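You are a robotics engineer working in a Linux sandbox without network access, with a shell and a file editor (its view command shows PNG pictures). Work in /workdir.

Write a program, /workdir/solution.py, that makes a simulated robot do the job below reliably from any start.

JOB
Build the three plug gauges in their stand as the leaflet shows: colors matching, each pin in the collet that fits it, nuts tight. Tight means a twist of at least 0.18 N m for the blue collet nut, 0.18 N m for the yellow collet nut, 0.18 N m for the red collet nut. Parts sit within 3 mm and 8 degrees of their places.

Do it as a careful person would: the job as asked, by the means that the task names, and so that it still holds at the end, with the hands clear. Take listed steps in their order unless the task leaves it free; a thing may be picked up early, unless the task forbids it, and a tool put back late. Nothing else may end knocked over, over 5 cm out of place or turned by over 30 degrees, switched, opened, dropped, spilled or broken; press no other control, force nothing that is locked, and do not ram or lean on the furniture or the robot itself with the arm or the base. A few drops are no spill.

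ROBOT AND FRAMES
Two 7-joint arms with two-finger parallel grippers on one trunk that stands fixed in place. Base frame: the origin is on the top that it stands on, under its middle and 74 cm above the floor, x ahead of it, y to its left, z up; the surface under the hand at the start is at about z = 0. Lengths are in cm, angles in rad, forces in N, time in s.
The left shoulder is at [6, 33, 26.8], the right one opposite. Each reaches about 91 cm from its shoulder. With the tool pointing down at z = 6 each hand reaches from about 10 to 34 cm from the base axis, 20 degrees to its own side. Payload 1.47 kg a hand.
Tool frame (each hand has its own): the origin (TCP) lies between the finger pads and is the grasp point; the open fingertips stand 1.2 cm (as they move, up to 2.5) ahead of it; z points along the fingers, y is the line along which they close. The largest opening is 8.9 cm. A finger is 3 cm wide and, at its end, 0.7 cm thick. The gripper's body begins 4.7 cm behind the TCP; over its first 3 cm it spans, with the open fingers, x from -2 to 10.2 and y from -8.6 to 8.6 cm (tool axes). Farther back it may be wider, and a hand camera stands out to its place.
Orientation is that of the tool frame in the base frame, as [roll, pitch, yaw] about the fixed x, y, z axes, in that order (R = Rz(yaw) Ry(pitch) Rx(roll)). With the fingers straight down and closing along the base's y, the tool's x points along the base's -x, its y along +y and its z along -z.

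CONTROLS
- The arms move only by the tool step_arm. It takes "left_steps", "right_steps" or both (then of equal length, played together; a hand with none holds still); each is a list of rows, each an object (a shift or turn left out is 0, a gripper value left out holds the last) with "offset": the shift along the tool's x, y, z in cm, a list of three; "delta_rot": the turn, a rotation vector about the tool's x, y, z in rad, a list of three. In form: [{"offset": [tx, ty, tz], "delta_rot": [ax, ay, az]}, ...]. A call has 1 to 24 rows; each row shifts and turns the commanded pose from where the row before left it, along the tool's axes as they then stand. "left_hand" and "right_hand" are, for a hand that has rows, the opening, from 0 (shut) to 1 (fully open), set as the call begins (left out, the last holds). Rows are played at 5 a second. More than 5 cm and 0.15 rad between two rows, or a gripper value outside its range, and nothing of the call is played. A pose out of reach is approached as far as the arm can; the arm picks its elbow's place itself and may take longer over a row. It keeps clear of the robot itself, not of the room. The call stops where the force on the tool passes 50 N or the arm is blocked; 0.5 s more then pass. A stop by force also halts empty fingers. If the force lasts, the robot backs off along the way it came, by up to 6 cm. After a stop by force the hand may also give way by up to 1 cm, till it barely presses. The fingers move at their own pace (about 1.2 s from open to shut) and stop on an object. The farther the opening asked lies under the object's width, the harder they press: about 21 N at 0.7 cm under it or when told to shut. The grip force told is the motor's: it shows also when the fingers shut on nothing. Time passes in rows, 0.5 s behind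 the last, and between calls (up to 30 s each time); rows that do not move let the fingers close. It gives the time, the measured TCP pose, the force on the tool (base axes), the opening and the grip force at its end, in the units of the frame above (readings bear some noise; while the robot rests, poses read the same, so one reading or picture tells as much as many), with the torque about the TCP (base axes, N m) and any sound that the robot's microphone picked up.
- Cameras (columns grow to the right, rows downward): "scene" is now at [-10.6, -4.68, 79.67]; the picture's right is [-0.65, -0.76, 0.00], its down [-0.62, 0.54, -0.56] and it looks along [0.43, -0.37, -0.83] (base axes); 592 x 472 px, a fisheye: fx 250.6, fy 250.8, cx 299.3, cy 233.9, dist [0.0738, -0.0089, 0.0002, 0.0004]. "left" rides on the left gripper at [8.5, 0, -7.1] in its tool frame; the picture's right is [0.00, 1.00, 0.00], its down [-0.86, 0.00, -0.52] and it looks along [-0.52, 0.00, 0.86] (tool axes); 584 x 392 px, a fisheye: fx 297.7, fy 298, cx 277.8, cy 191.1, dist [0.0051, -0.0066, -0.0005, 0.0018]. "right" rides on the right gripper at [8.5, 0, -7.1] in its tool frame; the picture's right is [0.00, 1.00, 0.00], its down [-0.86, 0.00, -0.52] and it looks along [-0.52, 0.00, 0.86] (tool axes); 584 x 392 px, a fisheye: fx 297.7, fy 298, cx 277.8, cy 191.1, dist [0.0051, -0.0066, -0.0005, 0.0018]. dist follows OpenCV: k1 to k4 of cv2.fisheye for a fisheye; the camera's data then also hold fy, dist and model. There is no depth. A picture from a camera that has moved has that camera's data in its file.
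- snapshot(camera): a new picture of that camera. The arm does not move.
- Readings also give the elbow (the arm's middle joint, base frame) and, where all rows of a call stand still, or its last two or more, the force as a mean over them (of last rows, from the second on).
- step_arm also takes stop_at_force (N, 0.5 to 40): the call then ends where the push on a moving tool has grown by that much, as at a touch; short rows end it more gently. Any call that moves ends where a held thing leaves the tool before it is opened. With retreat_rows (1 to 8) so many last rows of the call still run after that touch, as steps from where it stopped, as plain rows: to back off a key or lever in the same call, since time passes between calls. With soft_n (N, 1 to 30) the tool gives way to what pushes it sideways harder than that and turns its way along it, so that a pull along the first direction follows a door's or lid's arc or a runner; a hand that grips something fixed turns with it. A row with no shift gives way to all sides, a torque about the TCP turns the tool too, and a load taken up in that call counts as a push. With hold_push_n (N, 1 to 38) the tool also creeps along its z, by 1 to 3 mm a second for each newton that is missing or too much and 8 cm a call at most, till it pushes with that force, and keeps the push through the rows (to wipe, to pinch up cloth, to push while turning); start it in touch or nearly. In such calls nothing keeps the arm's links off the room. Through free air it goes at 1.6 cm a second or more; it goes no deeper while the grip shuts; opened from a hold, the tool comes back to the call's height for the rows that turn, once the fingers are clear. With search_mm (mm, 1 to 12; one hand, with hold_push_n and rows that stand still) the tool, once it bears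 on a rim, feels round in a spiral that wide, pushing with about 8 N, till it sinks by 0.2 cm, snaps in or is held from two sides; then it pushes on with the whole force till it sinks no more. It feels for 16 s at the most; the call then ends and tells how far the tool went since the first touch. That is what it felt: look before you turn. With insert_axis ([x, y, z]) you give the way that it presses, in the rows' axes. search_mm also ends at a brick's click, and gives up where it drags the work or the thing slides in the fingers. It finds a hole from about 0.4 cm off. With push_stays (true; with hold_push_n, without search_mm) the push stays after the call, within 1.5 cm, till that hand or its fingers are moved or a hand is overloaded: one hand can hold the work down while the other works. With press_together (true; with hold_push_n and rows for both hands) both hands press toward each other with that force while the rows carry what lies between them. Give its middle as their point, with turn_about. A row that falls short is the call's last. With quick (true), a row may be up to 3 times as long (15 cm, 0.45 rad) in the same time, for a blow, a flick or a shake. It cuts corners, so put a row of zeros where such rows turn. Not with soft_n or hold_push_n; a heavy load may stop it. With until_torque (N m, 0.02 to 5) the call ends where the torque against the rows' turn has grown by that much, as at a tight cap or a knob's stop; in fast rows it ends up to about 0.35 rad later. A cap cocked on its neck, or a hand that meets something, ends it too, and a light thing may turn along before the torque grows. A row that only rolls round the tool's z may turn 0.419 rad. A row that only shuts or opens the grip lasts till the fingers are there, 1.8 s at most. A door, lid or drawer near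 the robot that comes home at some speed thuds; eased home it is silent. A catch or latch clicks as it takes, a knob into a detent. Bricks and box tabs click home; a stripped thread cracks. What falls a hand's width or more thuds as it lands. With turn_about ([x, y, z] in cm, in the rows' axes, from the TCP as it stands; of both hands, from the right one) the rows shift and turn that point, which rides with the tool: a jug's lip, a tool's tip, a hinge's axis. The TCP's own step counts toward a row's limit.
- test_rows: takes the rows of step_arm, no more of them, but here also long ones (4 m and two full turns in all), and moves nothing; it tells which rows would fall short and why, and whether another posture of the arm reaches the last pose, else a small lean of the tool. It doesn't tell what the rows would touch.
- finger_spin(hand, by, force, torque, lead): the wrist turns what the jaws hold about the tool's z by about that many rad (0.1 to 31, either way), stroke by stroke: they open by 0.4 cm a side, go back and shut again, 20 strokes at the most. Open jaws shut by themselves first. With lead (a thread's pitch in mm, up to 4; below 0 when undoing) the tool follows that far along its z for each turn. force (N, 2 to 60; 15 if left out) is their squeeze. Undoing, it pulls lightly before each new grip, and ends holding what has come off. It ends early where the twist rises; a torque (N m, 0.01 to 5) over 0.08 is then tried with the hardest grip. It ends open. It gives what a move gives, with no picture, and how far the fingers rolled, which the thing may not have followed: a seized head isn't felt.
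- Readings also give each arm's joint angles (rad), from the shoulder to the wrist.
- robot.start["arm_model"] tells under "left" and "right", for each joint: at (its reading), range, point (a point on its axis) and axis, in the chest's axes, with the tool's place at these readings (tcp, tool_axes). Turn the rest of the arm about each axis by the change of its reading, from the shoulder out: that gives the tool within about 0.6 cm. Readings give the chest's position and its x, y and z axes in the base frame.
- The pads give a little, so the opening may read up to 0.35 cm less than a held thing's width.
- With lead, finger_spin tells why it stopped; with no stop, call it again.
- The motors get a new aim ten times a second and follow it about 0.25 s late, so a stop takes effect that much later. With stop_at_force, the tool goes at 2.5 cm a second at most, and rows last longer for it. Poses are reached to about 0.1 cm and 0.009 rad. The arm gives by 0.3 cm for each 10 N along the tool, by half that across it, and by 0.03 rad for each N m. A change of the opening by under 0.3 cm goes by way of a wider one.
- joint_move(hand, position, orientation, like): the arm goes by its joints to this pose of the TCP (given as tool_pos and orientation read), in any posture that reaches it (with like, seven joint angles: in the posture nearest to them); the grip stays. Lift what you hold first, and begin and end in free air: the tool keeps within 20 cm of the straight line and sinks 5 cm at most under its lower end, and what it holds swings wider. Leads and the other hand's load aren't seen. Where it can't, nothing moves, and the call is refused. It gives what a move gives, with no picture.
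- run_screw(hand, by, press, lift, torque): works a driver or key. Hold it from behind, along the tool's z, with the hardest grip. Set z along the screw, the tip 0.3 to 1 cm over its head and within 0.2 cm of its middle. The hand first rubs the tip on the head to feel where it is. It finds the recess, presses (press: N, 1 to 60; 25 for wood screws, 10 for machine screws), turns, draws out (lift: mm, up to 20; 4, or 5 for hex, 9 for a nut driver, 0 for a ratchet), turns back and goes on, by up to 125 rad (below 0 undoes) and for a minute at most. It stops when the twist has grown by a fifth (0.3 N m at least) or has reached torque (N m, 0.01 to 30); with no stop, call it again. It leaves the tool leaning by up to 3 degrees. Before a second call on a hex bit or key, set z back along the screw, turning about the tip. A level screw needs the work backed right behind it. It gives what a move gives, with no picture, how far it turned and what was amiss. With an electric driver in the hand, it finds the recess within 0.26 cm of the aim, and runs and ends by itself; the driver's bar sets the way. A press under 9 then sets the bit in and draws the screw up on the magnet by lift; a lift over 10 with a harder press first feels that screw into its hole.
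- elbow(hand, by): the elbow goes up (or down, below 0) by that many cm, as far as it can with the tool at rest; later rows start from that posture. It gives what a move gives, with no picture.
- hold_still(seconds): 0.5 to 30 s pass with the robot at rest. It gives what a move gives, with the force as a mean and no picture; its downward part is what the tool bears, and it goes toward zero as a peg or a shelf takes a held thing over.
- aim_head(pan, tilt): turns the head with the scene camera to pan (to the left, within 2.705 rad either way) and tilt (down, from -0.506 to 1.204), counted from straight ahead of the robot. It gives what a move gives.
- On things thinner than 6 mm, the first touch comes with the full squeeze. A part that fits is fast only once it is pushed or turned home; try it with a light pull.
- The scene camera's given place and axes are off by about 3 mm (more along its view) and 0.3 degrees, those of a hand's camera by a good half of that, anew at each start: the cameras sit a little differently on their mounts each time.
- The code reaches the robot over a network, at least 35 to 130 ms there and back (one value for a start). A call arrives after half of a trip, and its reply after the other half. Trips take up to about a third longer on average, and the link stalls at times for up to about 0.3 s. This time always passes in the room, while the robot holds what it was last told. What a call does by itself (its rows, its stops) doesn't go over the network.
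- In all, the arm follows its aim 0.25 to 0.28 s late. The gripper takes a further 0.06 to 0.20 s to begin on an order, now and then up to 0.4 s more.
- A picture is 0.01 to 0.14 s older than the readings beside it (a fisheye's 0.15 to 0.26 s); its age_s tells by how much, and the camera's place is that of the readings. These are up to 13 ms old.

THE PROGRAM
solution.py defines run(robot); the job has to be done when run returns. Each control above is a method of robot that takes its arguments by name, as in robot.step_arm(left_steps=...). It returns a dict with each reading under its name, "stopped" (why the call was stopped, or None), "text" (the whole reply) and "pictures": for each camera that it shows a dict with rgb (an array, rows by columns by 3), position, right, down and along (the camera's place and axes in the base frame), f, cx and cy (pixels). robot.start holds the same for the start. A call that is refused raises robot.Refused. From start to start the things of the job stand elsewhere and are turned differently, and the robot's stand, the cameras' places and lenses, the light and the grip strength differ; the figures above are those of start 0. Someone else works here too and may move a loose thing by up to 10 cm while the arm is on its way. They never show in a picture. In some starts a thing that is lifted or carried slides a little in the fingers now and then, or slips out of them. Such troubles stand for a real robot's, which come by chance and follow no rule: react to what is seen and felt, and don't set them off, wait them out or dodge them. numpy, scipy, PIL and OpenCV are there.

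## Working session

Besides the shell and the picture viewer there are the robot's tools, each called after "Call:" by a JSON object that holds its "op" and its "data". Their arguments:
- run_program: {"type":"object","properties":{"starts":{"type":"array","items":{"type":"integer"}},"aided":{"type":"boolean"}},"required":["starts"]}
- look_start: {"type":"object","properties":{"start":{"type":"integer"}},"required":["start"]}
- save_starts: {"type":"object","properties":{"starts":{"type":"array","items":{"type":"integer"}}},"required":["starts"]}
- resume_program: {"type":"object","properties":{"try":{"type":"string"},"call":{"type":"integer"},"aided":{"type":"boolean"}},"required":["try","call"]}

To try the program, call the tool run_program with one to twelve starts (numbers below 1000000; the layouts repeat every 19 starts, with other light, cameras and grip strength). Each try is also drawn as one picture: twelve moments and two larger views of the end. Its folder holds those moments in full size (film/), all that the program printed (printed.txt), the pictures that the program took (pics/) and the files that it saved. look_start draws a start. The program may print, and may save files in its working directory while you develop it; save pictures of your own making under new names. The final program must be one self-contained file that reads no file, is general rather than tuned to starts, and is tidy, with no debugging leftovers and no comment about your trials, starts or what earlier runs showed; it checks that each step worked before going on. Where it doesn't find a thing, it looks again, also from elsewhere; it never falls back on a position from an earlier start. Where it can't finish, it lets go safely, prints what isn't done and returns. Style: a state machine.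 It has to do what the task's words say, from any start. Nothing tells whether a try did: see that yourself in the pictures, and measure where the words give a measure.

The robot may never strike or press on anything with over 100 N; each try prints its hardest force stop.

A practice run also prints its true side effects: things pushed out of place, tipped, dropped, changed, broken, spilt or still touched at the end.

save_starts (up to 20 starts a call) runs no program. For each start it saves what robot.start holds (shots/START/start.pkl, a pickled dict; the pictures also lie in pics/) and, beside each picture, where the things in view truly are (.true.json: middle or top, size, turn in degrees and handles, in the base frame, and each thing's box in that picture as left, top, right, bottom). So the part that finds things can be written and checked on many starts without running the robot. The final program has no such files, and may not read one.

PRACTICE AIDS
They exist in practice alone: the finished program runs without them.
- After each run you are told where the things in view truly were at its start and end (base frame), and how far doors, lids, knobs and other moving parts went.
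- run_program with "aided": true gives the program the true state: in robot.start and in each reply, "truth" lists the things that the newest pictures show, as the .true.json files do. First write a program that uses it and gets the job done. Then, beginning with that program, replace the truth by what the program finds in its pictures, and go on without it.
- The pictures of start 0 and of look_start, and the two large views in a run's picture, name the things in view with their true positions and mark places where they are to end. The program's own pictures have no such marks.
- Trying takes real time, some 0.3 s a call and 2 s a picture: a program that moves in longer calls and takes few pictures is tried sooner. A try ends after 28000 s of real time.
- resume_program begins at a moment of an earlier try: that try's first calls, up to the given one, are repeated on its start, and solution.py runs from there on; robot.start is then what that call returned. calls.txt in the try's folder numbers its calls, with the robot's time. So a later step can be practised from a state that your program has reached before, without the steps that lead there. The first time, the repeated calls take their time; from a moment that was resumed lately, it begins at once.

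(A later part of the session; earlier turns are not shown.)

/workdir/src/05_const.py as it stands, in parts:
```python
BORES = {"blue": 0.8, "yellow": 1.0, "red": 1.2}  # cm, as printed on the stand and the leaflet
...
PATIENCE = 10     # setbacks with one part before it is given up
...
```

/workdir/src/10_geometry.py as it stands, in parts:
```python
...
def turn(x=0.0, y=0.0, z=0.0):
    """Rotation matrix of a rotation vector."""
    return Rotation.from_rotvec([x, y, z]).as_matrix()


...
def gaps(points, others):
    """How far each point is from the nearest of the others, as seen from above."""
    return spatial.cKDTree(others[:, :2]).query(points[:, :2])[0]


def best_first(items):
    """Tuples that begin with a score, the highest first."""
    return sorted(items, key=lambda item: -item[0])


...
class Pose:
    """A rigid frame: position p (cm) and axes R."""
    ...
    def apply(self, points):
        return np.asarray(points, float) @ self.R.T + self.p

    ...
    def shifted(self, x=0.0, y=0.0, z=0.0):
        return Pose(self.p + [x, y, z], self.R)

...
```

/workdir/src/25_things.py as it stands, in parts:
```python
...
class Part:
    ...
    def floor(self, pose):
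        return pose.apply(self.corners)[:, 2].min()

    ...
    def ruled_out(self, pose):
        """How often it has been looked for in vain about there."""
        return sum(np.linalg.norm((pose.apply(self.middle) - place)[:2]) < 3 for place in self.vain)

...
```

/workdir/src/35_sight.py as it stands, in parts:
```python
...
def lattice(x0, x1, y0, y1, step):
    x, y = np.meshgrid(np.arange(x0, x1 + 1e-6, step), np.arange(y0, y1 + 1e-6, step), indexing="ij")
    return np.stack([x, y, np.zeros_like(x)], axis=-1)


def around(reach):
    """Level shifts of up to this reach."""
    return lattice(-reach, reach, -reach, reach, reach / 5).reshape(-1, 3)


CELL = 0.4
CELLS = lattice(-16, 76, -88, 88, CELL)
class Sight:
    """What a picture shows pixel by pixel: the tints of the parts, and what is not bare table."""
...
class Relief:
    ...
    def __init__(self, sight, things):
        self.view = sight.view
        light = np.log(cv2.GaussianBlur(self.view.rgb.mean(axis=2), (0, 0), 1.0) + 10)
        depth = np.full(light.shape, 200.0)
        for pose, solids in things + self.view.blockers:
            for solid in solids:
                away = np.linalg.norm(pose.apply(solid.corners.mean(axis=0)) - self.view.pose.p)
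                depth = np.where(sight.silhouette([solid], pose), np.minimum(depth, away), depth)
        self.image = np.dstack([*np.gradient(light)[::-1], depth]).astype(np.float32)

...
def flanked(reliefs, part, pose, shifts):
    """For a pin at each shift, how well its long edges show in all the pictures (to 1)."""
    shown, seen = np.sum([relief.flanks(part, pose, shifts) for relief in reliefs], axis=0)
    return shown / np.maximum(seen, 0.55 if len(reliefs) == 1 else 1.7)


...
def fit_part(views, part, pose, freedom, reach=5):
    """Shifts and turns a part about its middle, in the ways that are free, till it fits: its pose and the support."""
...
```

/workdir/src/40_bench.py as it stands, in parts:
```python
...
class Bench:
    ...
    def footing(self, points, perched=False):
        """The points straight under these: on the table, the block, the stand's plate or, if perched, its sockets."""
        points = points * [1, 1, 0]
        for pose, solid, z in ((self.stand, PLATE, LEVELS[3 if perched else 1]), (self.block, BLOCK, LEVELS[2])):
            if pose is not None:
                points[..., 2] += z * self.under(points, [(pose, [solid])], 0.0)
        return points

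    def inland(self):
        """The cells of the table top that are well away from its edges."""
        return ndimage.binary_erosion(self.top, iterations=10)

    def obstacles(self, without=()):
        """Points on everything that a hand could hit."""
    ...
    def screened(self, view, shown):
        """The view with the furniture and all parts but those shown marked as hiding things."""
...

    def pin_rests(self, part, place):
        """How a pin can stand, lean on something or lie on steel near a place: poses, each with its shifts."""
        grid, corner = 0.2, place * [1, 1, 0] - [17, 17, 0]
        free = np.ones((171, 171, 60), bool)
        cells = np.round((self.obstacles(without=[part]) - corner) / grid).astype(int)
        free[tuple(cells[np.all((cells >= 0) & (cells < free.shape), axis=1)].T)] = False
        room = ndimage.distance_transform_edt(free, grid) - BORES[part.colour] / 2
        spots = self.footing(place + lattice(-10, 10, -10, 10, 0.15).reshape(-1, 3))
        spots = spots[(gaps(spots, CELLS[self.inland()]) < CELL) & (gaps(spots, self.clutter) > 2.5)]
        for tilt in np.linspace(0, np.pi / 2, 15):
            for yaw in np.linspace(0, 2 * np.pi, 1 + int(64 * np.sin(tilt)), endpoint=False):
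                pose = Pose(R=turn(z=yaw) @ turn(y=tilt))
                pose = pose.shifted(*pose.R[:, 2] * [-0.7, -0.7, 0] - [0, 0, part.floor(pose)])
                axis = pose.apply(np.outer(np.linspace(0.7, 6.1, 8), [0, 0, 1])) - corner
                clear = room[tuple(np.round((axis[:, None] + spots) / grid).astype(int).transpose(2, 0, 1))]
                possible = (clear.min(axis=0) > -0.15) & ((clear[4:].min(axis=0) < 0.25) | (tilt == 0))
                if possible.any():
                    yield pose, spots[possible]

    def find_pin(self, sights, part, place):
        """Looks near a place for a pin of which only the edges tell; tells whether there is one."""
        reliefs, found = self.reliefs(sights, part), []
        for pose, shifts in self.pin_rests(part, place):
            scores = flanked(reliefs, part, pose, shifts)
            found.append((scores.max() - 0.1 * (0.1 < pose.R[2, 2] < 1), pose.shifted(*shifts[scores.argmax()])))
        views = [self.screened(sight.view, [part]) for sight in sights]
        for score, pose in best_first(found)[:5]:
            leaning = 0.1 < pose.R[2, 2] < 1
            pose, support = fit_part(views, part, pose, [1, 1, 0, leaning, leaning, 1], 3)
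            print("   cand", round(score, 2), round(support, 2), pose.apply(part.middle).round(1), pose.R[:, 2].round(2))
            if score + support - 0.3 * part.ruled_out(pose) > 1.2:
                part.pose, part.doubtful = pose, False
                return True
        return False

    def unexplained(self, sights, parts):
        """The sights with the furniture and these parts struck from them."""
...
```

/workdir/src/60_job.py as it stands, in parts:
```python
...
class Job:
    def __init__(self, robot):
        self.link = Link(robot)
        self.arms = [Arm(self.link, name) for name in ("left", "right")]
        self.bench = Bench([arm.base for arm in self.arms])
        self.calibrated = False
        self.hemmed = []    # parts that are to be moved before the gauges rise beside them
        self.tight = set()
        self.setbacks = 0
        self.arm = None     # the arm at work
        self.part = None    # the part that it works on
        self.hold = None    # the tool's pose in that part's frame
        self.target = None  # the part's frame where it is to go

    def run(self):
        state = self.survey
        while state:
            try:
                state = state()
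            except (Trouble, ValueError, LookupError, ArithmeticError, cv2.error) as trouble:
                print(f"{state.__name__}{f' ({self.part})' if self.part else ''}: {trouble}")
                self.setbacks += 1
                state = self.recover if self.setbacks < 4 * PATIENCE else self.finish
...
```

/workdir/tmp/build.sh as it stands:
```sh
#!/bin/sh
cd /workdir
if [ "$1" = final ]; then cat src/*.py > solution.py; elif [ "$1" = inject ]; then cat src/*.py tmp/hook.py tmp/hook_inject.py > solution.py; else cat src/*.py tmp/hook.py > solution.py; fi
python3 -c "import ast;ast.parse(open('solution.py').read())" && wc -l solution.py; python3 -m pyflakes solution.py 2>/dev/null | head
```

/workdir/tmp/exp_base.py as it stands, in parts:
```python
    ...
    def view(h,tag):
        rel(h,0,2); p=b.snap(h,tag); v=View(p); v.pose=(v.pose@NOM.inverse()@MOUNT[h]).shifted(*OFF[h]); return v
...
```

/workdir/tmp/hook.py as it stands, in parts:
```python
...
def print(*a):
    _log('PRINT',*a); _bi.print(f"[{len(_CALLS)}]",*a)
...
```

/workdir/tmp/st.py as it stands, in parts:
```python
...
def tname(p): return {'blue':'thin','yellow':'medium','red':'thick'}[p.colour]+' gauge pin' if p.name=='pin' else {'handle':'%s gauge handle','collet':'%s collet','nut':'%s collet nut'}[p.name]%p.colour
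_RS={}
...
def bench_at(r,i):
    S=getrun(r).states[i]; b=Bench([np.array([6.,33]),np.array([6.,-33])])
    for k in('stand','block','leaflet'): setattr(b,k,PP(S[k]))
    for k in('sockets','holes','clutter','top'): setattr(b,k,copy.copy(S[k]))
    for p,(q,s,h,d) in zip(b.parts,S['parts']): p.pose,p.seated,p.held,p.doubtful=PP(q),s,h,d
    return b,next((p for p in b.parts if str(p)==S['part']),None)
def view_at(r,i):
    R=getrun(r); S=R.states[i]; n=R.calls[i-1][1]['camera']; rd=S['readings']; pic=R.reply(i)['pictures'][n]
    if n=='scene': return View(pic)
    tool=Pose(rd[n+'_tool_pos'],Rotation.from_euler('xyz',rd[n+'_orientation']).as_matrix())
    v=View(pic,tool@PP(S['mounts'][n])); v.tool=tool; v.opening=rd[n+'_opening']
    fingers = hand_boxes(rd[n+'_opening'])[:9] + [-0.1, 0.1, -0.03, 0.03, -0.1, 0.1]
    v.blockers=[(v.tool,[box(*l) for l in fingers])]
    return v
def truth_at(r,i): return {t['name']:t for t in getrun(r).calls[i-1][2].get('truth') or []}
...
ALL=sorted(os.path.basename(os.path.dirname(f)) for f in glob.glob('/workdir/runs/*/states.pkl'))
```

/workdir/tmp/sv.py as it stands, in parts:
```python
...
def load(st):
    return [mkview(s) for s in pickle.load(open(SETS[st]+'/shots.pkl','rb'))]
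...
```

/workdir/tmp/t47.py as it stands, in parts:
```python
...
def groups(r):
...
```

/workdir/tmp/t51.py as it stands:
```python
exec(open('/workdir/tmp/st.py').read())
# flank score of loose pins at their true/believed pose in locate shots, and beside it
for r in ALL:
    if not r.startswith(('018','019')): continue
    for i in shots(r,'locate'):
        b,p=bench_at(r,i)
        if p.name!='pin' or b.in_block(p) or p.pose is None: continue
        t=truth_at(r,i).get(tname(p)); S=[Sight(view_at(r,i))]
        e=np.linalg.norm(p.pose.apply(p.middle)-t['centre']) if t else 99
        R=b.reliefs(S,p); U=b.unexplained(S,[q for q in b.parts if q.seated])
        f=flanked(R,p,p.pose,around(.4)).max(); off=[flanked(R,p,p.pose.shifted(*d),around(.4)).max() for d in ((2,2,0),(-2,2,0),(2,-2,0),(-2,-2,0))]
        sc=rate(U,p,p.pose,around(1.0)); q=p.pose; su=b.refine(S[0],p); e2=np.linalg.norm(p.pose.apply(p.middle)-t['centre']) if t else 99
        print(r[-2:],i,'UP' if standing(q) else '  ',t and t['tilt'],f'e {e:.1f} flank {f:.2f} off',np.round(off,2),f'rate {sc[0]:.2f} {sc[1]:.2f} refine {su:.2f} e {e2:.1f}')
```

```bash
cd /workdir && cat > tmp/t87.py <<'E'
src=open('/workdir/tmp/t47.py').read()
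exec(open('/workdir/tmp/st.py').read()); exec("def groups"+src.split("def groups")[1].split("if __name__")[0])
import time
jobs=[]
for r in ALL:
    if r<'018': continue
    done=[]
    for c,g in groups(r):
        b,part=bench_at(r,g[-1]); T=[truth_at(r,i).get(tname(part)) for i in g]; t=next((t for t in T if t),None)
        near=t is not None and np.abs(np.array(t['centre'][:2])-c).max()<9
        key=(tuple(np.round(c/3)),t and tuple(t['centre']))
        if key in done or len(g)<2: continue
        done.append(key); jobs.append((r,c,g,t,near))
    _RS.pop(r,None)
pickle.dump(jobs,open('tmp/pinjobs.pkl','wb')); print(len(jobs),sum(j[4] for j in jobs))
E
python3 tmp/t87.py
cat > tmp/t88.py <<'E'
exec(open('/workdir/tmp/st.py').read())
import time
jobs=pickle.load(open('tmp/pinjobs.pkl','rb')); out=[]
for r,c,g,t,near in jobs[int(sys.argv[1])::2]:
    for k in list(_RS):
        if k!=r: del _RS[k]
    b,part=bench_at(r,g[-1]); S=[Sight(view_at(r,i)) for i in g]; t0=time.time()
    reliefs,found=b.reliefs(S,part),[]
    for pose,shifts in b.pin_rests(part,np.r_[c,0]):
        sc=flanked(reliefs,part,pose,shifts); found.append((sc.max(),pose.shifted(*shifts[sc.argmax()])))
    views=[b.screened(s.view,[part]) for s in S]; res=[]
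    for rank,(sc,pose) in enumerate(best_first(found)[:40]):
        lean=0.1<pose.R[2,2]<1
        q,su=fit_part(views,part,pose,[1,1,0,lean,lean,1],3)
        e=np.linalg.norm(q.apply(part.middle)-t['centre']) if t else 99
        res.append((rank,sc,su,flanked(reliefs,part,q,around(.1)).max(),e,np.degrees(np.arccos(min(1,abs(q.R[2,2])))),*q.apply(part.middle)))
    out.append((r,g,t,near,np.array(res),time.time()-t0))
pickle.dump(out,open(f'tmp/pinres{sys.argv[1]}.pkl','wb'))
E
(python3 tmp/t88.py 0 & python3 tmp/t88.py 1; wait)
cat > tmp/t89.py <<'E'
import pickle,numpy as np
out=sum([pickle.load(open(f'tmp/pinres{k}.pkl','rb')) for k in (0,1)],[])
for r,g,t,near,res,dt in sorted(out,key=lambda o:(o[0],o[1])):
    if not len(res): continue
    good=res[res[:,4]<0.6]; bad=res[res[:,4]>2.5]
    f=lambda a: '-' if not len(a) else (lambda x:'#%d sc %.2f su %.2f t%d z%.1f'%(x[0],x[1],x[2],x[5],x[8]))(a[np.argmax(a[:,1]+2*a[:,2])])
    if near or (len(bad) and (bad[:,1]+2*bad[:,2]).max()>1.5): print(r[2]+r[9:],g[0],len(g),'NEAR t%d z%.1f'%(t['tilt'],t['centre'][2]) if near else '','| good',f(good),'| bad',f(bad),'%.0fs'%dt)
E
python3 tmp/t89.py
```

```text
137 42
Still running in the background as job /tmp/bash_jobs.1000/9689a4c8e452 (pid 9142).
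```

```bash
cat /tmp/bash_jobs.1000/9689a4c8e452/stdout /tmp/bash_jobs.1000/9689a4c8e452/stderr | head -90
```

```text
137 42
859 544 3 NEAR t90 z0.6 | good - | bad #0 sc 0.85 su 0.71 t89 z1.8 10s
861 502 3 NEAR t90 z0.6 | good - | bad #0 sc 0.87 su 0.51 t89 z0.6 8s
862 567 3 NEAR t90 z0.6 | good #36 sc 0.67 su 0.39 t83 z1.0 | bad #0 sc 0.83 su 0.64 t89 z1.8 12s
862 607 3 NEAR t90 z0.6 | good - | bad #0 sc 0.71 su 0.52 t17 z3.2 7s
863 997 3 NEAR t90 z0.5 | good #11 sc 0.74 su 0.27 t89 z0.5 | bad #5 sc 0.80 su 0.42 t85 z0.9 11s
960 691 3 NEAR t0 z3.2 | good #14 sc 0.79 su 0.84 t0 z3.2 | bad #12 sc 0.79 su 0.60 t77 z1.1 20s
960 704 3 NEAR t0 z3.2 | good #6 sc 0.83 su 0.86 t0 z3.2 | bad #37 sc 0.78 su 0.60 t89 z0.4 15s
960 717 2  | good - | bad #14 sc 0.41 su 0.78 t89 z0.4 4s
960 729 3  | good - | bad #0 sc 0.96 su 0.46 t82 z0.8 16s
960 744 3  | good - | bad #24 sc 0.81 su 0.43 t89 z0.4 17s
960 759 3  | good - | bad #5 sc 0.83 su 0.45 t82 z0.8 19s
960 839 2  | good - | bad #30 sc 0.81 su 0.43 t70 z1.4 10s
960 919 3  | good - | bad #27 sc 0.75 su 0.39 t63 z1.7 18s
960 934 3  | good - | bad #10 sc 0.91 su 0.40 t78 z1.1 19s
960 950 2  | good - | bad #0 sc 0.82 su 0.55 t79 z1.1 13s
960 960 2  | good - | bad #37 sc 0.76 su 0.49 t51 z2.3 13s
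960 968 3  | good - | bad #13 sc 0.85 su 0.36 t77 z1.1 20s
960 995 3  | good - | bad #38 sc 0.77 su 0.41 t51 z2.3 20s
960 1027 2  | good - | bad #7 sc 0.92 su 0.45 t89 z0.4 15s
960 1036 3  | good - | bad #2 sc 0.83 su 0.81 t64 z1.7 20s
960 1108 2  | good - | bad #2 sc 0.87 su 0.74 t45 z2.5 12s
960 1141 2  | good - | bad #4 sc 0.59 su 0.85 t89 z0.4 13s
960 1151 2  | good - | bad #22 sc 0.59 su 0.89 t84 z0.8 14s
960 1160 3 NEAR t0 z3.2 | good - | bad #5 sc 1.00 su 0.66 t68 z1.7 17s
960 1173 2  | good - | bad #6 sc 0.69 su 0.67 t89 z0.4 6s
960 1212 2  | good - | bad #15 sc 0.88 su 0.59 t63 z1.7 6s
960 1375 3 NEAR t0 z3.2 | good - | bad #34 sc 0.85 su 0.63 t86 z0.8 15s
963 528 3 NEAR t90 z0.5 | good - | bad #3 sc 0.86 su 0.60 t89 z0.5 9s
964 631 3 NEAR t0 z3.2 | good - | bad #13 sc 0.76 su 0.46 t76 z1.1 17s
964 644 3 NEAR t0 z3.2 | good #23 sc 0.76 su 0.78 t0 z3.2 | bad #14 sc 0.82 su 0.58 t85 z0.8 18s
964 673 3  | good - | bad #31 sc 0.78 su 0.54 t84 z0.8 20s
964 687 3 NEAR t0 z3.2 | good - | bad #2 sc 0.85 su 0.40 t76 z1.1 17s
964 731 3  | good - | bad #23 sc 0.77 su 0.54 t63 z1.7 18s
964 760 3  | good - | bad #6 sc 0.93 su 0.35 t89 z0.4 17s
964 776 2  | good - | bad #0 sc 0.76 su 0.49 t83 z0.8 11s
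964 784 3  | good - | bad #11 sc 0.91 su 0.30 t76 z1.1 18s
964 811 3  | good - | bad #14 sc 0.88 su 0.31 t77 z1.1 20s
964 842 3  | good - | bad #0 sc 0.85 su 0.62 t32 z2.9 15s
964 914 3 NEAR t0 z3.2 | good - | bad #0 sc 0.91 su 0.42 t89 z0.4 19s
964 939 3  | good - | bad #0 sc 0.94 su 0.62 t86 z0.8 22s
964 1109 3  | good - | bad #36 sc 0.59 su 0.83 t89 z0.4 19s
964 1122 3  | good - | bad #3 sc 0.75 su 0.75 t30 z2.9 9s
964 1276 2  | good - | bad #0 sc 0.98 su 0.86 t86 z0.8 25s
967 555 3 NEAR t90 z0.5 | good #6 sc 0.80 su 0.62 t89 z0.5 | bad #11 sc 0.78 su 0.48 t84 z0.9 15s
969 651 3 NEAR t90 z0.4 | good - | bad #31 sc 0.63 su 0.62 t87 z0.8 16s
970 734 3 NEAR t90 z1.6 | good #0 sc 0.92 su 0.64 t89 z1.6 | bad #14 sc 0.80 su 0.73 t89 z0.4 18s
970 763 3  | good - | bad #6 sc 0.76 su 0.46 t85 z0.8 14s
970 809 3  | good - | bad #24 sc 0.78 su 0.49 t72 z1.4 17s
970 824 3  | good - | bad #0 sc 0.98 su 0.39 t83 z0.8 18s
970 840 2  | good - | bad #11 sc 0.70 su 0.65 t88 z0.8 11s
970 848 3  | good - | bad #17 sc 0.88 su 0.46 t76 z1.1 15s
970 875 3  | good - | bad #23 sc 0.83 su 0.43 t70 z1.4 14s
970 906 3  | good - | bad #35 sc 0.73 su 0.59 t89 z0.4 11s
970 919 3  | good - | bad #4 sc 0.79 su 0.49 t89 z0.4 12s
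970 935 3  | good - | bad #27 sc 0.59 su 0.74 t87 z0.8 12s
970 947 3  | good - | bad #5 sc 0.81 su 0.70 t86 z0.8 9s
970 1221 3  | good - | bad #14 sc 0.79 su 0.59 t89 z0.4 14s
972 1508 3 NEAR t0 z5.8 | good #26 sc 0.82 su 0.81 t0 z5.8 | bad #6 sc 0.87 su 0.76 t85 z0.8 16s
972 1584 3 NEAR t0 z5.8 | good #36 sc 0.77 su 0.75 t0 z5.8 | bad #1 sc 0.89 su 0.62 t89 z0.4 20s
973 1265 3 NEAR t90 z1.7 | good #6 sc 0.83 su 0.63 t89 z1.7 | bad #31 sc 0.71 su 0.61 t44 z3.8 11s
973 1278 3  | good - | bad #26 sc 0.67 su 0.90 t32 z3.0 14s
973 1292 3  | good - | bad #5 sc 0.79 su 0.42 t84 z0.9 11s
973 1333 3  | good - | bad #20 sc 0.64 su 1.00 t83 z0.9 8s
973 1348 3  | good - | bad #28 sc 0.80 su 0.41 t82 z0.9 10s
973 1364 2  | good - | bad #34 sc 0.54 su 0.58 t89 z0.5 6s
973 1374 2  | good - | bad #19 sc 0.65 su 0.60 t44 z2.6 4s
973 1382 3  | good - | bad #0 sc 0.88 su 0.38 t76 z1.2 7s
973 1430 2  | good - | bad #13 sc 0.68 su 1.00 t89 z0.5 4s
973 1442 3  | good - | bad #2 sc 0.88 su 0.59 t83 z0.9 10s
973 1456 3  | good - | bad #18 sc 0.57 su 0.86 t89 z0.5 10s
973 1663 3  | good - | bad #16 sc 0.55 su 0.76 t25 z3.1 10s
975 556 3 NEAR t90 z0.6 | good - | bad #7 sc 0.75 su 0.43 t89 z0.6 13s
975 727 3 NEAR t90 z0.6 | good - | bad #20 sc 0.67 su 0.50 t89 z0.6 12s
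975 771 3 NEAR t90 z0.6 | good - | bad #1 sc 0.91 su 0.57 t89 z0.6 11s
976 465 3 NEAR t90 z0.4 | good - | bad #12 sc 0.87 su 0.72 t87 z0.8 13s
060 610 3 NEAR t0 z3.2 | good #0 sc 0.86 su 0.88 t0 z3.2 | bad #11 sc 0.77 su 0.57 t81 z0.8 19s
064 479 3 NEAR t0 z3.2 | good #16 sc 0.78 su 0.76 t0 z3.2 | bad #15 sc 0.78 su 0.54 t89 z0.4 19s
070 543 3 NEAR t107 z1.3 | good - | bad #1 sc 0.86 su 0.47 t84 z0.8 17s
072 1468 3 NEAR t0 z5.8 | good #22 sc 0.90 su 0.86 t0 z5.8 | bad #6 sc 1.00 su 0.73 t89 z0.4 14s
072 1544 3 NEAR t0 z5.8 | good #15 sc 0.78 su 0.78 t0 z5.8 | bad #0 sc 0.86 su 0.60 t89 z0.4 19s
073 547 3 NEAR t90 z0.5 | good - | bad #1 sc 0.87 su 0.50 t89 z0.5 9s
073 672 3  | good - | bad #7 sc 0.82 su 0.50 t82 z0.9 11s
073 685 3 NEAR t90 z0.5 | good - | bad #4 sc 0.79 su 0.47 t89 z0.9 10s
073 787 3 NEAR t180 z10.4 | good - | bad #18 sc 0.79 su 0.45 t81 z0.9 10s
077 615 3 NEAR t90 z0.6 | good #10 sc 0.72 su 0.67 t89 z0.6 | bad #27 sc 0.62 su 0.88 t19 z3.2 12s
077 664 3 NEAR t90 z0.6 | good - | bad #1 sc 0.91 su 0.59 t85 z1.0 10s
078 609 3  | good - | bad #5 sc 0.76 su 0.86 t44 z2.6 13s
078 623 2  | good - | bad #9 sc 0.56 su 1.00 t19 z3.2 10s
078 632 3 NEAR t0 z3.2 | good #0 sc 0.93 su 0.94 t0 z3.2 | bad #5 sc 0.70 su 0.49 t86 z0.9 10s
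```

```bash
cd /workdir && python3 - <<'E'
import re
p='src/40_bench.py'; s=open(p).read()
s=s.replace('''                clear = room[tuple(np.round((axis[:, None] + spots) / grid).astype(int).transpose(2, 0, 1))]
                possible = (clear.min(axis=0) > -0.15) & ((clear[4:].min(axis=0) < 0.25) | (tilt == 0))
                if possible.any():
                    yield pose, spots[possible]
''','''                clear = room[tuple(np.round((axis[:, None] + spots) / grid).astype(int).transpose(2, 0, 1))]
                possible = (clear.min(axis=0) > -0.15) & ((clear[4:].min(axis=0) < 0.25) | (tilt == 0))
                if possible.any():
                    yield pose, spots[possible]
            spots = spots[spots[:, 2] > 0]
''')
open(p,'w').write(s)
p='src/35_sight.py'; s=open(p).read()
s=s.replace('''                away = np.linalg.norm(pose.apply(solid.corners.mean(axis=0)) - self.view.pose.p)
''','''                away = np.linalg.norm(pose.apply(solid.corners.mean(axis=0)) - self.view.pose.p)
                away *= np.ptp(solid.corners, axis=0).max() < 8
''')
open(p,'w').write(s)
E
tmp/build.sh; sed -i 's/\[:40\]/[:12]/' tmp/t88.py; (python3 tmp/t88.py 0 & python3 tmp/t88.py 1; wait); sed -i 's/if near or (len(bad) and (bad\[:,1\]+2\*bad\[:,2\]).max()>1.5)/if len(good) or (near and t["centre"][2]>1.4) or (len(bad) and (bad[:,1]+bad[:,2]).max()>1.2)/; s/a\[:,1\]+2\*a\[:,2\]/a[:,1]+a[:,2]/' tmp/t89.py; python3 tmp/t89.py
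```

```text
2053 solution.py
859 544 3 NEAR t90 z0.6 | good - | bad #0 sc 0.85 su 0.71 t89 z1.8 3s
862 567 3 NEAR t90 z0.6 | good - | bad #0 sc 0.83 su 0.64 t89 z1.8 4s
960 691 3 NEAR t0 z3.2 | good #0 sc 0.79 su 0.84 t0 z3.2 | bad #3 sc 0.57 su 0.47 t3 z5.8 8s
960 704 3 NEAR t0 z3.2 | good #0 sc 0.83 su 0.86 t0 z3.2 | bad #11 sc 0.49 su 0.42 t2 z5.8 4s
960 1027 2  | good - | bad #1 sc 0.64 su 0.58 t19 z5.7 2s
960 1160 3 NEAR t0 z3.2 | good #0 sc 0.85 su 0.85 t0 z3.2 | bad #8 sc 0.61 su 0.59 t19 z5.7 6s
960 1375 3 NEAR t0 z3.2 | good #0 sc 0.79 su 0.83 t0 z3.2 | bad #7 sc 0.58 su 0.61 t3 z5.8 6s
964 631 3 NEAR t0 z3.2 | good - | bad #0 sc 0.70 su 0.44 t89 z1.6 9s
964 644 3 NEAR t0 z3.2 | good #0 sc 0.76 su 0.78 t0 z3.2 | bad #5 sc 0.65 su 0.33 t13 z4.4 9s
964 687 3 NEAR t0 z3.2 | good - | bad #0 sc 0.67 su 0.37 t89 z1.6 8s
964 776 2  | good - | bad #2 sc 0.59 su 0.73 t28 z4.2 2s
964 914 3 NEAR t0 z3.2 | good #4 sc 0.65 su 0.69 t0 z3.2 | bad #1 sc 0.69 su 0.39 t89 z1.6 7s
964 1109 3  | good #0 sc 0.53 su 0.62 t0 z3.2 | bad - 1s
970 734 3 NEAR t90 z1.6 | good #0 sc 0.92 su 0.64 t89 z1.6 | bad #9 sc 0.75 su 0.32 t89 z1.6 7s
972 1508 3 NEAR t0 z5.8 | good #0 sc 0.82 su 0.81 t0 z5.8 | bad #1 sc 0.62 su 0.40 t89 z1.6 4s
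972 1584 3 NEAR t0 z5.8 | good #0 sc 0.77 su 0.75 t0 z5.8 | bad #6 sc 0.44 su 0.44 t89 z3.0 4s
973 1265 3 NEAR t90 z1.7 | good #3 sc 0.83 su 0.63 t89 z1.7 | bad #1 sc 0.86 su 0.51 t52 z3.6 6s
973 1348 3  | good #5 sc 0.67 su 0.63 t89 z1.7 | bad #7 sc 0.66 su 0.69 t89 z1.7 3s
976 465 3 NEAR t90 z0.4 | good - | bad #0 sc 0.84 su 0.44 t0 z3.2 3s
060 610 3 NEAR t0 z3.2 | good #0 sc 0.86 su 0.88 t0 z3.2 | bad #6 sc 0.60 su 0.44 t47 z3.7 10s
064 479 3 NEAR t0 z3.2 | good #0 sc 0.78 su 0.76 t0 z3.2 | bad #8 sc 0.60 su 0.63 t4 z4.4 10s
072 1468 3 NEAR t0 z5.8 | good #0 sc 0.90 su 0.86 t0 z5.8 | bad #1 sc 0.62 su 0.39 t89 z1.6 5s
072 1544 3 NEAR t0 z5.8 | good #0 sc 0.78 su 0.78 t0 z5.8 | bad #6 sc 0.41 su 0.36 t89 z3.0 6s
073 787 3 NEAR t180 z10.4 | good - | bad #10 sc 0.61 su 0.52 t89 z1.7 7s
078 632 3 NEAR t0 z3.2 | good #0 sc 0.93 su 0.94 t0 z3.2 | bad #2 sc 0.66 su 0.64 t89 z1.7 4s
079 709 3 NEAR t0 z10.4 | good - | bad #2 sc 0.69 su 0.72 t6 z4.4 8s
3116 399 3 NEAR t29 z4.2 | good #7 sc 0.65 su 0.76 t29 z4.3 | bad #2 sc 0.74 su 0.37 t89 z1.7 5s
3116 480 3 NEAR t29 z4.2 | good - | bad #1 sc 0.70 su 0.39 t89 z1.7 4s
3116 493 3  | good - | bad #1 sc 0.73 su 0.65 t89 z1.7 2s
3116 519 2  | good - | bad #9 sc 0.50 su 0.71 t12 z4.4 2s
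3116 531 3 NEAR t29 z4.2 | good #5 sc 0.70 su 0.58 t29 z4.2 | bad #0 sc 0.84 su 0.30 t89 z1.7 5s
3116 605 3 NEAR t29 z4.2 | good #2 sc 0.67 su 0.71 t29 z4.2 | bad #4 sc 0.67 su 0.49 t89 z1.7 5s
3116 768 3 NEAR t29 z4.2 | good #3 sc 0.74 su 0.61 t29 z4.2 | bad #0 sc 0.76 su 0.31 t89 z1.7 6s
```

```bash
cd /workdir && python3 - <<'E'
import re
p='src/40_bench.py'; s=open(p).read()
m=re.search(r'    def pin_rests\(self.*?\n        return False\n',s,re.S)
new='''    def pin_rests(self, part, place):
        """How a pin can stand near a place, or lean or lie on the stand or the block: poses, each with its shifts."""
        grid, corner = 0.2, place * [1, 1, 0] - [17, 17, 0]
        free = np.ones((171, 171, 60), bool)
        cells = np.round((self.obstacles(without=[part]) - corner) / grid).astype(int)
        free[tuple(cells[np.all((cells >= 0) & (cells < free.shape), axis=1)].T)] = False
        room = ndimage.distance_transform_edt(free, grid) - BORES[part.colour] / 2
        spots = self.footing(place + lattice(-10, 10, -10, 10, 0.15).reshape(-1, 3))
        spots = spots[(gaps(spots, CELLS[self.inland()]) < CELL) & (gaps(spots, self.clutter) > 2.5)]
        for tilt in np.linspace(0, np.pi / 2, 15):
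            shifts = spots[spots[:, 2] > 0] if tilt else spots
            for yaw in np.linspace(0, 2 * np.pi, 1 + int(64 * np.sin(tilt)), endpoint=False):
                pose = Pose(R=turn(z=yaw) @ turn(y=tilt))
                pose = pose.shifted(*pose.R[:2, 2] * -0.7, -part.floor(pose))
                axis = pose.apply(np.outer(np.linspace(0.7, 6.1, 8), [0, 0, 1])) - corner
                clear = room[tuple(np.round((axis[:, None] + shifts) / grid).astype(int).transpose(2, 0, 1))]
                possible = (clear.min(axis=0) > -0.15) & ((clear[4:].min(axis=0) < 0.25) | (tilt == 0))
                if possible.any():
                    yield pose, shifts[possible]

    def find_pin(self, sights, part, place):
        """Looks near a place for a pin of which only the edges tell; tells whether there is one."""
        reliefs, views = self.reliefs(sights, part), [self.screened(sight.view, [part]) for sight in sights]
        guesses, found = [], [(0, None)]
        for pose, shifts in self.pin_rests(part, place):
            scores = flanked(reliefs, part, pose, shifts)
            guesses.append((scores.max(), pose.shifted(*shifts[scores.argmax()])))
        for score, pose in best_first(guesses)[:12]:
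            leaning = 0.05 < pose.R[2, 2] < 1
            pose, support = fit_part(views, part, pose, [1, 1, 0, leaning, leaning, 1], 3)
            found.append((score + support - 0.03 * leaning - 0.3 * part.ruled_out(pose), pose))
        score, pose = best_first(found)[0]
        if score > 1.28:
            part.pose, part.doubtful = pose, False
        return score > 1.28
'''
s=s.replace(m.group(0),new); open(p,'w').write(s)
p='src/35_sight.py'; s=open(p).read()
s=s.replace('''                away = np.linalg.norm(pose.apply(solid.corners.mean(axis=0)) - self.view.pose.p)
                away *= np.ptp(solid.corners, axis=0).max() < 8
''','''                small = np.ptp(solid.corners, axis=0).max() < 8  # a large thing counts as in front of all
                away = small * np.linalg.norm(pose.apply(solid.corners.mean(axis=0)) - self.view.pose.p)
''')
open(p,'w').write(s)
p='src/60_job.py'; s=open(p).read()
s=s.replace('''        self.part = None
        return self.finish

    def examine''','''        self.part = None
        return self.finish if len(self.tight) == len(BORES) or self.last_round else self.start_over

    def start_over(self):
        """Gives each part that was given up one more chance, now that all else is done."""
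        self.last_round = True
        for part in self.bench.parts:
            if part.setbacks >= PATIENCE:
                part.setbacks, part.vain, part.tried = PATIENCE // 2, [], []
        return self.survey

    def examine''')
s=s.replace('''        self.setbacks = 0
        self.arm''','''        self.setbacks = 0
        self.last_round = False
        self.arm''')
open(p,'w').write(s)
E
tmp/build.sh; cat tmp/hook.py; cat tmp/hook_inject.py; python3 tmp/t51.py | awk '{print}' | head -50
```

```text
2062 solution.py


# ---- DEV HOOK
import sys as _sys, pickle as _pickle, traceback as _tb, builtins as _bi
np.set_printoptions(precision=2,suppress=True,linewidth=200)
_LOG=[]; _SUP=[]; _CALLS=[]; _J=[None]; _TRUTH={}
def _log(*a): _LOG.append(f"[{len(_CALLS)}] "+' '.join(str(x) for x in a))
def print(*a):
    _log('PRINT',*a); _bi.print(f"[{len(_CALLS)}]",*a)
def _tname(p): return {'blue':'thin','yellow':'medium','red':'thick'}[p.colour]+' gauge pin' if p.name=='pin' else {'handle':'%s gauge handle','collet':'%s collet','nut':'%s collet nut'}[p.name]%p.colour
_STATES={}
def _pp(p): return None if p is None else (p.p.copy(),p.R.copy())
def _dump(j):
    b=j.bench; f=_sys._getframe(2); stack=[]
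    while f: stack.append(f.f_code.co_name); f=f.f_back
    return dict(stand=_pp(b.stand),block=_pp(b.block),leaflet=_pp(b.leaflet),sockets=dict(b.sockets),holes=dict(b.holes),clutter=b.clutter,top=b.top,
        parts=[(_pp(p.pose),p.seated,p.held,p.doubtful) for p in b.parts],part=j.part and str(j.part),hold=_pp(j.hold),mounts={a.name:_pp(a.mount) for a in j.arms},
        stack=[n for n in stack if hasattr(Job,n)],readings={k:v for k,v in j.link.readings.items() if k not in('pictures','text','truth')})
_lc=Link.__call__
def _call(self,control,**k):
    try: r=_lc(self,control,**k)
    except Trouble as t:
        _CALLS.append((control,k,str(t))); raise
    _CALLS.append((control,k,dict(r,pictures={n:{a:b for a,b in p.items() if a!='rgb'} for n,p in (r.get('pictures') or {}).items()})))
    j=_J[0]
    if r.get('sound') or 'thud' in r['text'] or 'heard' in r['text']: _log('   SOUND',[l for l in r['text'].split('\n') if 'thud' in l or 'sound' in l or 'heard' in l])
    if control=='snapshot':
        _STATES[len(_CALLS)]=_dump(j)
        T={t['name']:t for t in r.get('truth') or []}
        for n,t in T.items():
            o=_TRUTH.get(n)
            if o and np.linalg.norm(np.subtract(o['centre'],t['centre']))>.25 and not (j.part and n==_tname(j.part) and j.part.held): _log('   MOVED',n,o['centre'],t['centre'],t['yaw'],t['tilt'])
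            _TRUTH[n]=t
        if j.part and _tname(j.part) in T:
            t=T[_tname(j.part)]; s=''
            if j.part.held:
                P=j.arm.pose@j.hold.inverse(); s=f"heldoff {j.arm.pose.R.T@(np.array(t['centre'])-P.apply([0,0,j.part.height/2+.03]))}"
            _log('   true',t['centre'],t['yaw'],'tilt',t['tilt'],s)
    elif control!='test_rows' and j and j.arm:
        n=j.arm.name; o={a:b for a,b in k.items() if not a.endswith('_steps') and a!='insert_axis'}
        extra={a:b for a,b in r.items() if not a.startswith(('left','right','chest','head','text','truth','pictures','stop','t'))}
        if o or r['stopped'] or extra: _log('  ',control,o,r.get(n+'_tool_pos'),'F',r.get(n+'_ft_force'),'o',r.get(n+'_opening'),r.get(n+'_finger_force'),(r['stopped'] or '')[:150],extra or '')
    elif control=='test_rows' and 'every row is in reach' not in r['text']: _log('   test',r['text'][:130])
    return r
Link.__call__=_call
_fi=Fit.__init__
def _fit(self,*a,**k):
    _fi(self,*a,**k); f=_sys._getframe(1); _SUP.append(self.support)
    while f.f_code.co_name in('fit_on_table','fit_part','<listcomp>','<genexpr>'): f=f.f_back
    if f.f_code.co_name not in('fit_block','find_stand','best_fit','refine','identify','rated','measure_hold','find_pin','fitted'): _log('   fit',f.f_code.co_name,self.x,f'sup {self.support:.2f} seen {self.seen:.2f}')
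Fit.__init__=_fit
_bf=best_fit
def best_fit(*a,**k):
    f=_bf(*a,**k); _log('   best',_sys._getframe(1).f_code.co_name,f.x,f'sup {f.support:.2f}'); return f
import time as _time
def _desc(part):
    p=part.pose
    return 'None' if p is None else f"{p.apply(part.middle)} yaw {np.degrees(p.yaw if standing(p) else heading(p)):.0f} tilt {np.degrees(np.arccos(np.clip(p.R[2,2],-1,1))):.0f}"
def _wrapb(name):
    f=getattr(Bench,name)
    def g(self,*a,**k):
        r=f(self,*a,**k)
        part=[x for x in a if isinstance(x,Part)]
        if name=='find_parts': _log('   find_parts doubtful',[str(p) for p in self.parts if p.doubtful])
        else: _log('  ',name,r,_desc(part[0]) if part else '')
        return r
    setattr(Bench,name,g)
for _n in 'refine identify in_gauge find_parts find_block find_pin'.split(): _wrapb(_n)
def _state(name):
    f=getattr(Job,name)
    def g(self,*a,**k):
        _J[0]=self; t0=_time.process_time()
        if name not in('locate','plan','measure_hold','look_around'): _log(name.upper(),self.part or '',self.arm.name if self.arm else '',f"t={self.link.readings['t']}")
        if name in _INJECT: _INJECT[name](self)
        r=f(self,*a,**k)
        if name=='calibrate': _log('   hemmed',[str(p) for p in self.hemmed],self.bench.holes)
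        if name=='measure_hold': _log('   hold',self.hold.p,f'lean {self.hold.lean:.3f}',np.array(_SUP[-8:]))
        if name=='plan' and r:
            r_=self.part.pose@self.hold; _log('   plan',self.arm.name,r_.p,f'yaw {r_.yaw:.2f} lean {r_.lean:.2f} hold {self.hold.p} {self.hold.lean:.2f} cpu {_time.process_time()-t0:.1f}')
        return r
    g.__name__=name; setattr(Job,name,g)
_INJECT={}
for _n in 'survey calibrate examine approach locate plan grasp carry insert confirm press tighten recover finish set_down make_room measure_hold look_around'.split():
    if hasattr(Job,_n): _state(_n)
def run(robot):
    try: Job(robot).run()
    except Exception: print(_tb.format_exc()[-900:])
    else: print('t',_J[0].link.readings['t'],'cpu',round(_time.process_time()))
    finally:
        _pickle.dump(_STATES,open('states.pkl','wb'))
        open('log.txt','w').write('\n'.join(_LOG)+'\n')
        _pickle.dump((dict(robot.start,pictures={n:{a:b for a,b in p.items() if a!='rgb'} for n,p in robot.start['pictures'].items()}),_CALLS),open('calls.pkl','wb'))


# ---- DEV: own drops, to practise the recovery
_rng=[None]; _todo=[None]
_move=Arm.move
def _mv(self,goals,stride=4.0,rest=0,**o):
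    j=_J[0]; f=_sys._getframe(2).f_code.co_name if _sys._getframe(1).f_code.co_name=='travel' else ''
    if _rng[0] is None:
        _rng[0]=np.random.default_rng(int(abs(np.sum(j.link.robot.start['pictures']['scene']['position']))*1000))
        _todo[0]=[f"{c} {n}" for n,k in _KINDS for c in _rng[0].permutation(list(BORES))[:k]]
    if f=='carry' and str(j.part) in _todo[0] and j.part not in j.hemmed:
        _todo[0].remove(str(j.part)); rows=self.rows(goals,stride); k=int(_rng[0].uniform(*_SHARE)*len(rows))
        if k: self.play(rows[:k])
        _log('DROP',j.part,k,'of',len(rows),(self.pose@j.hold.inverse()).p); _bi.print('DROP',j.part,(self.pose@j.hold.inverse()).p)
        self.play(rows[k:k+3]+[STILL]*3,opening=self.opening+1.5); self.shift([0,0,9],stride=3); self.grip(0.0)
        raise Trouble('dropped on purpose')
    return _move(self,goals,stride,rest,**o)
Arm.move=_mv
_KINDS=[('collet',2),('nut',3)]; _SHARE=(0.25,0.6)
59 558    90 e 0.1 flank 1.00 off [0.02 0.62 0.58 0.11] rate 1.00 1.00 refine 0.85 e 0.0
59 561    90 e 0.0 flank 0.79 off [0.1  0.56 0.53 0.17] rate 0.79 1.00 refine 0.46 e 0.0
61 519    90 e 0.0 flank 1.00 off [0.03 0.45 0.46 0.05] rate 1.00 1.00 refine 0.94 e 0.1
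61 522    90 e 0.1 flank 1.00 off [0.02 0.25 0.19 0.06] rate 0.99 1.00 refine 0.95 e 0.1
62 581    90 e 0.1 flank 1.00 off [0.17 0.18 0.07 0.21] rate 0.91 1.00 refine 0.79 e 0.0
62 584    90 e 0.0 flank 0.98 off [0.12 0.24 0.09 0.07] rate 0.84 0.99 refine 0.75 e 0.1
62 625    90 e 0.0 flank 1.00 off [0.11 0.11 0.19 0.3 ] rate 0.93 1.00 refine 0.82 e 0.1
62 628    90 e 0.1 flank 1.00 off [0.12 0.06 0.09 0.03] rate 0.80 1.00 refine 0.64 e 0.1
63 1014    90 e 0.1 flank 1.00 off [0.03 0.66 0.67 0.26] rate 0.67 1.00 refine 0.98 e 0.1
63 1017    90 e 0.1 flank 0.99 off [0.02 0.69 0.63 0.23] rate 0.67 0.95 refine 0.86 e 0.0
60 774    0 e 27.0 flank 1.00 off [0.04 0.23 0.06 0.02] rate 0.19 0.74 refine 0.35 e 27.1
60 1118    0 e 34.6 flank 0.00 off [0.02 0.56 0.   0.47] rate 0.61 0.76 refine 0.76 e 34.6
60 1121    0 e 34.6 flank 0.01 off [0.16 0.33 0.   0.54] rate 0.21 0.74 refine 0.76 e 34.4
60 1135    0 e 34.8 flank 0.09 off [0.   0.28 0.   0.39] rate 0.59 0.88 refine 0.48 e 35.0
60 1239    0 e 27.5 flank 1.00 off [0.19 0.29 0.13 0.33] rate 0.04 0.51 refine 0.64 e 27.4
60 1490    0 e 34.8 flank 0.01 off [0.01 0.26 0.   0.33] rate 0.63 0.87 refine 0.79 e 35.0
60 1493    0 e 35.0 flank 0.00 off [0.04 0.57 0.   0.79] rate 0.28 0.75 refine 0.65 e 35.0
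63 542    90 e 0.0 flank 0.89 off [0.56 0.15 0.13 0.55] rate 0.92 1.00 refine 0.72 e 0.0
63 545    90 e 0.0 flank 0.94 off [0.59 0.15 0.05 0.61] rate 0.97 0.75 refine 0.83 e 0.1
67 569    90 e 0.0 flank 0.95 off [0.63 0.14 0.17 0.5 ] rate 0.98 0.77 refine 0.82 e 0.1
67 572    90 e 0.1 flank 0.54 off [0.37 0.2  0.27 0.45] rate 0.99 0.79 refine 0.85 e 0.0
69 666    90 e 0.0 flank 0.99 off [0.11 0.13 0.12 0.18] rate 1.00 1.00 refine 0.85 e 0.0
69 669    90 e 0.0 flank 0.47 off [0.07 0.12 0.09 0.06] rate 1.00 1.00 refine 0.86 e 0.0
70 1158    90 e 33.1 flank 1.00 off [0.75 0.15 0.24 1.  ] rate 0.79 0.87 refine 0.45 e 33.2
70 1234    90 e 32.8 flank 1.00 off [0.7  0.09 0.16 1.  ] rate 0.75 0.74 refine 0.46 e 32.9
72 1522 UP 0 e 0.0 flank 0.89 off [1.   0.18 0.33 0.41] rate 0.25 0.27 refine 0.86 e 0.1
72 1598 UP 0 e 0.0 flank 0.96 off [0.12 0.13 0.58 0.17] rate 0.00 0.08 refine 0.86 e 0.2
72 1601 UP 0 e 0.1 flank 1.00 off [0.11 0.09 0.53 0.42] rate 0.23 0.39 refine 0.95 e 0.0
75 578    90 e 0.0 flank 1.00 off [0.04 0.59 0.58 0.24] rate 0.63 1.00 refine 0.64 e 0.1
75 581    90 e 0.1 flank 0.92 off [0.04 0.   0.42 0.16] rate 0.64 1.00 refine 0.65 e 0.1
75 662    90 e 0.1 flank 1.00 off [0.22 0.56 0.56 0.17] rate 0.78 1.00 refine 0.71 e 0.0
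75 665    90 e 0.0 flank 1.00 off [0.2  0.72 0.6  0.27] rate 0.83 1.00 refine 0.52 e 0.1
75 746    90 e 0.0 flank 0.93 off [0.07 0.41 0.51 0.21] rate 0.82 1.00 refine 0.87 e 0.1
75 749    90 e 0.1 flank 0.84 off [0.06 0.35 0.32 0.18] rate 0.79 1.00 refine 0.84 e 0.1
75 788    90 e 0.1 flank 1.00 off [0.19 0.37 0.4  0.5 ] rate 0.83 1.00 refine 0.63 e 0.1
75 791    90 e 0.2 flank 0.94 off [0.14 0.05 0.14 0.05] rate 0.79 1.00 refine 0.60 e 0.1
76 482    90 e 0.1 flank 1.00 off [0.27 0.02 0.02 0.55] rate 1.00 1.00 refine 0.98 e 0.0
76 485    90 e 0.0 flank 0.93 off [0.15 0.04 0.15 0.29] rate 1.00 1.00 refine 0.92 e 0.0
```

```bash
cd /workdir && tmp/build.sh
```

```text
2062 solution.py
```

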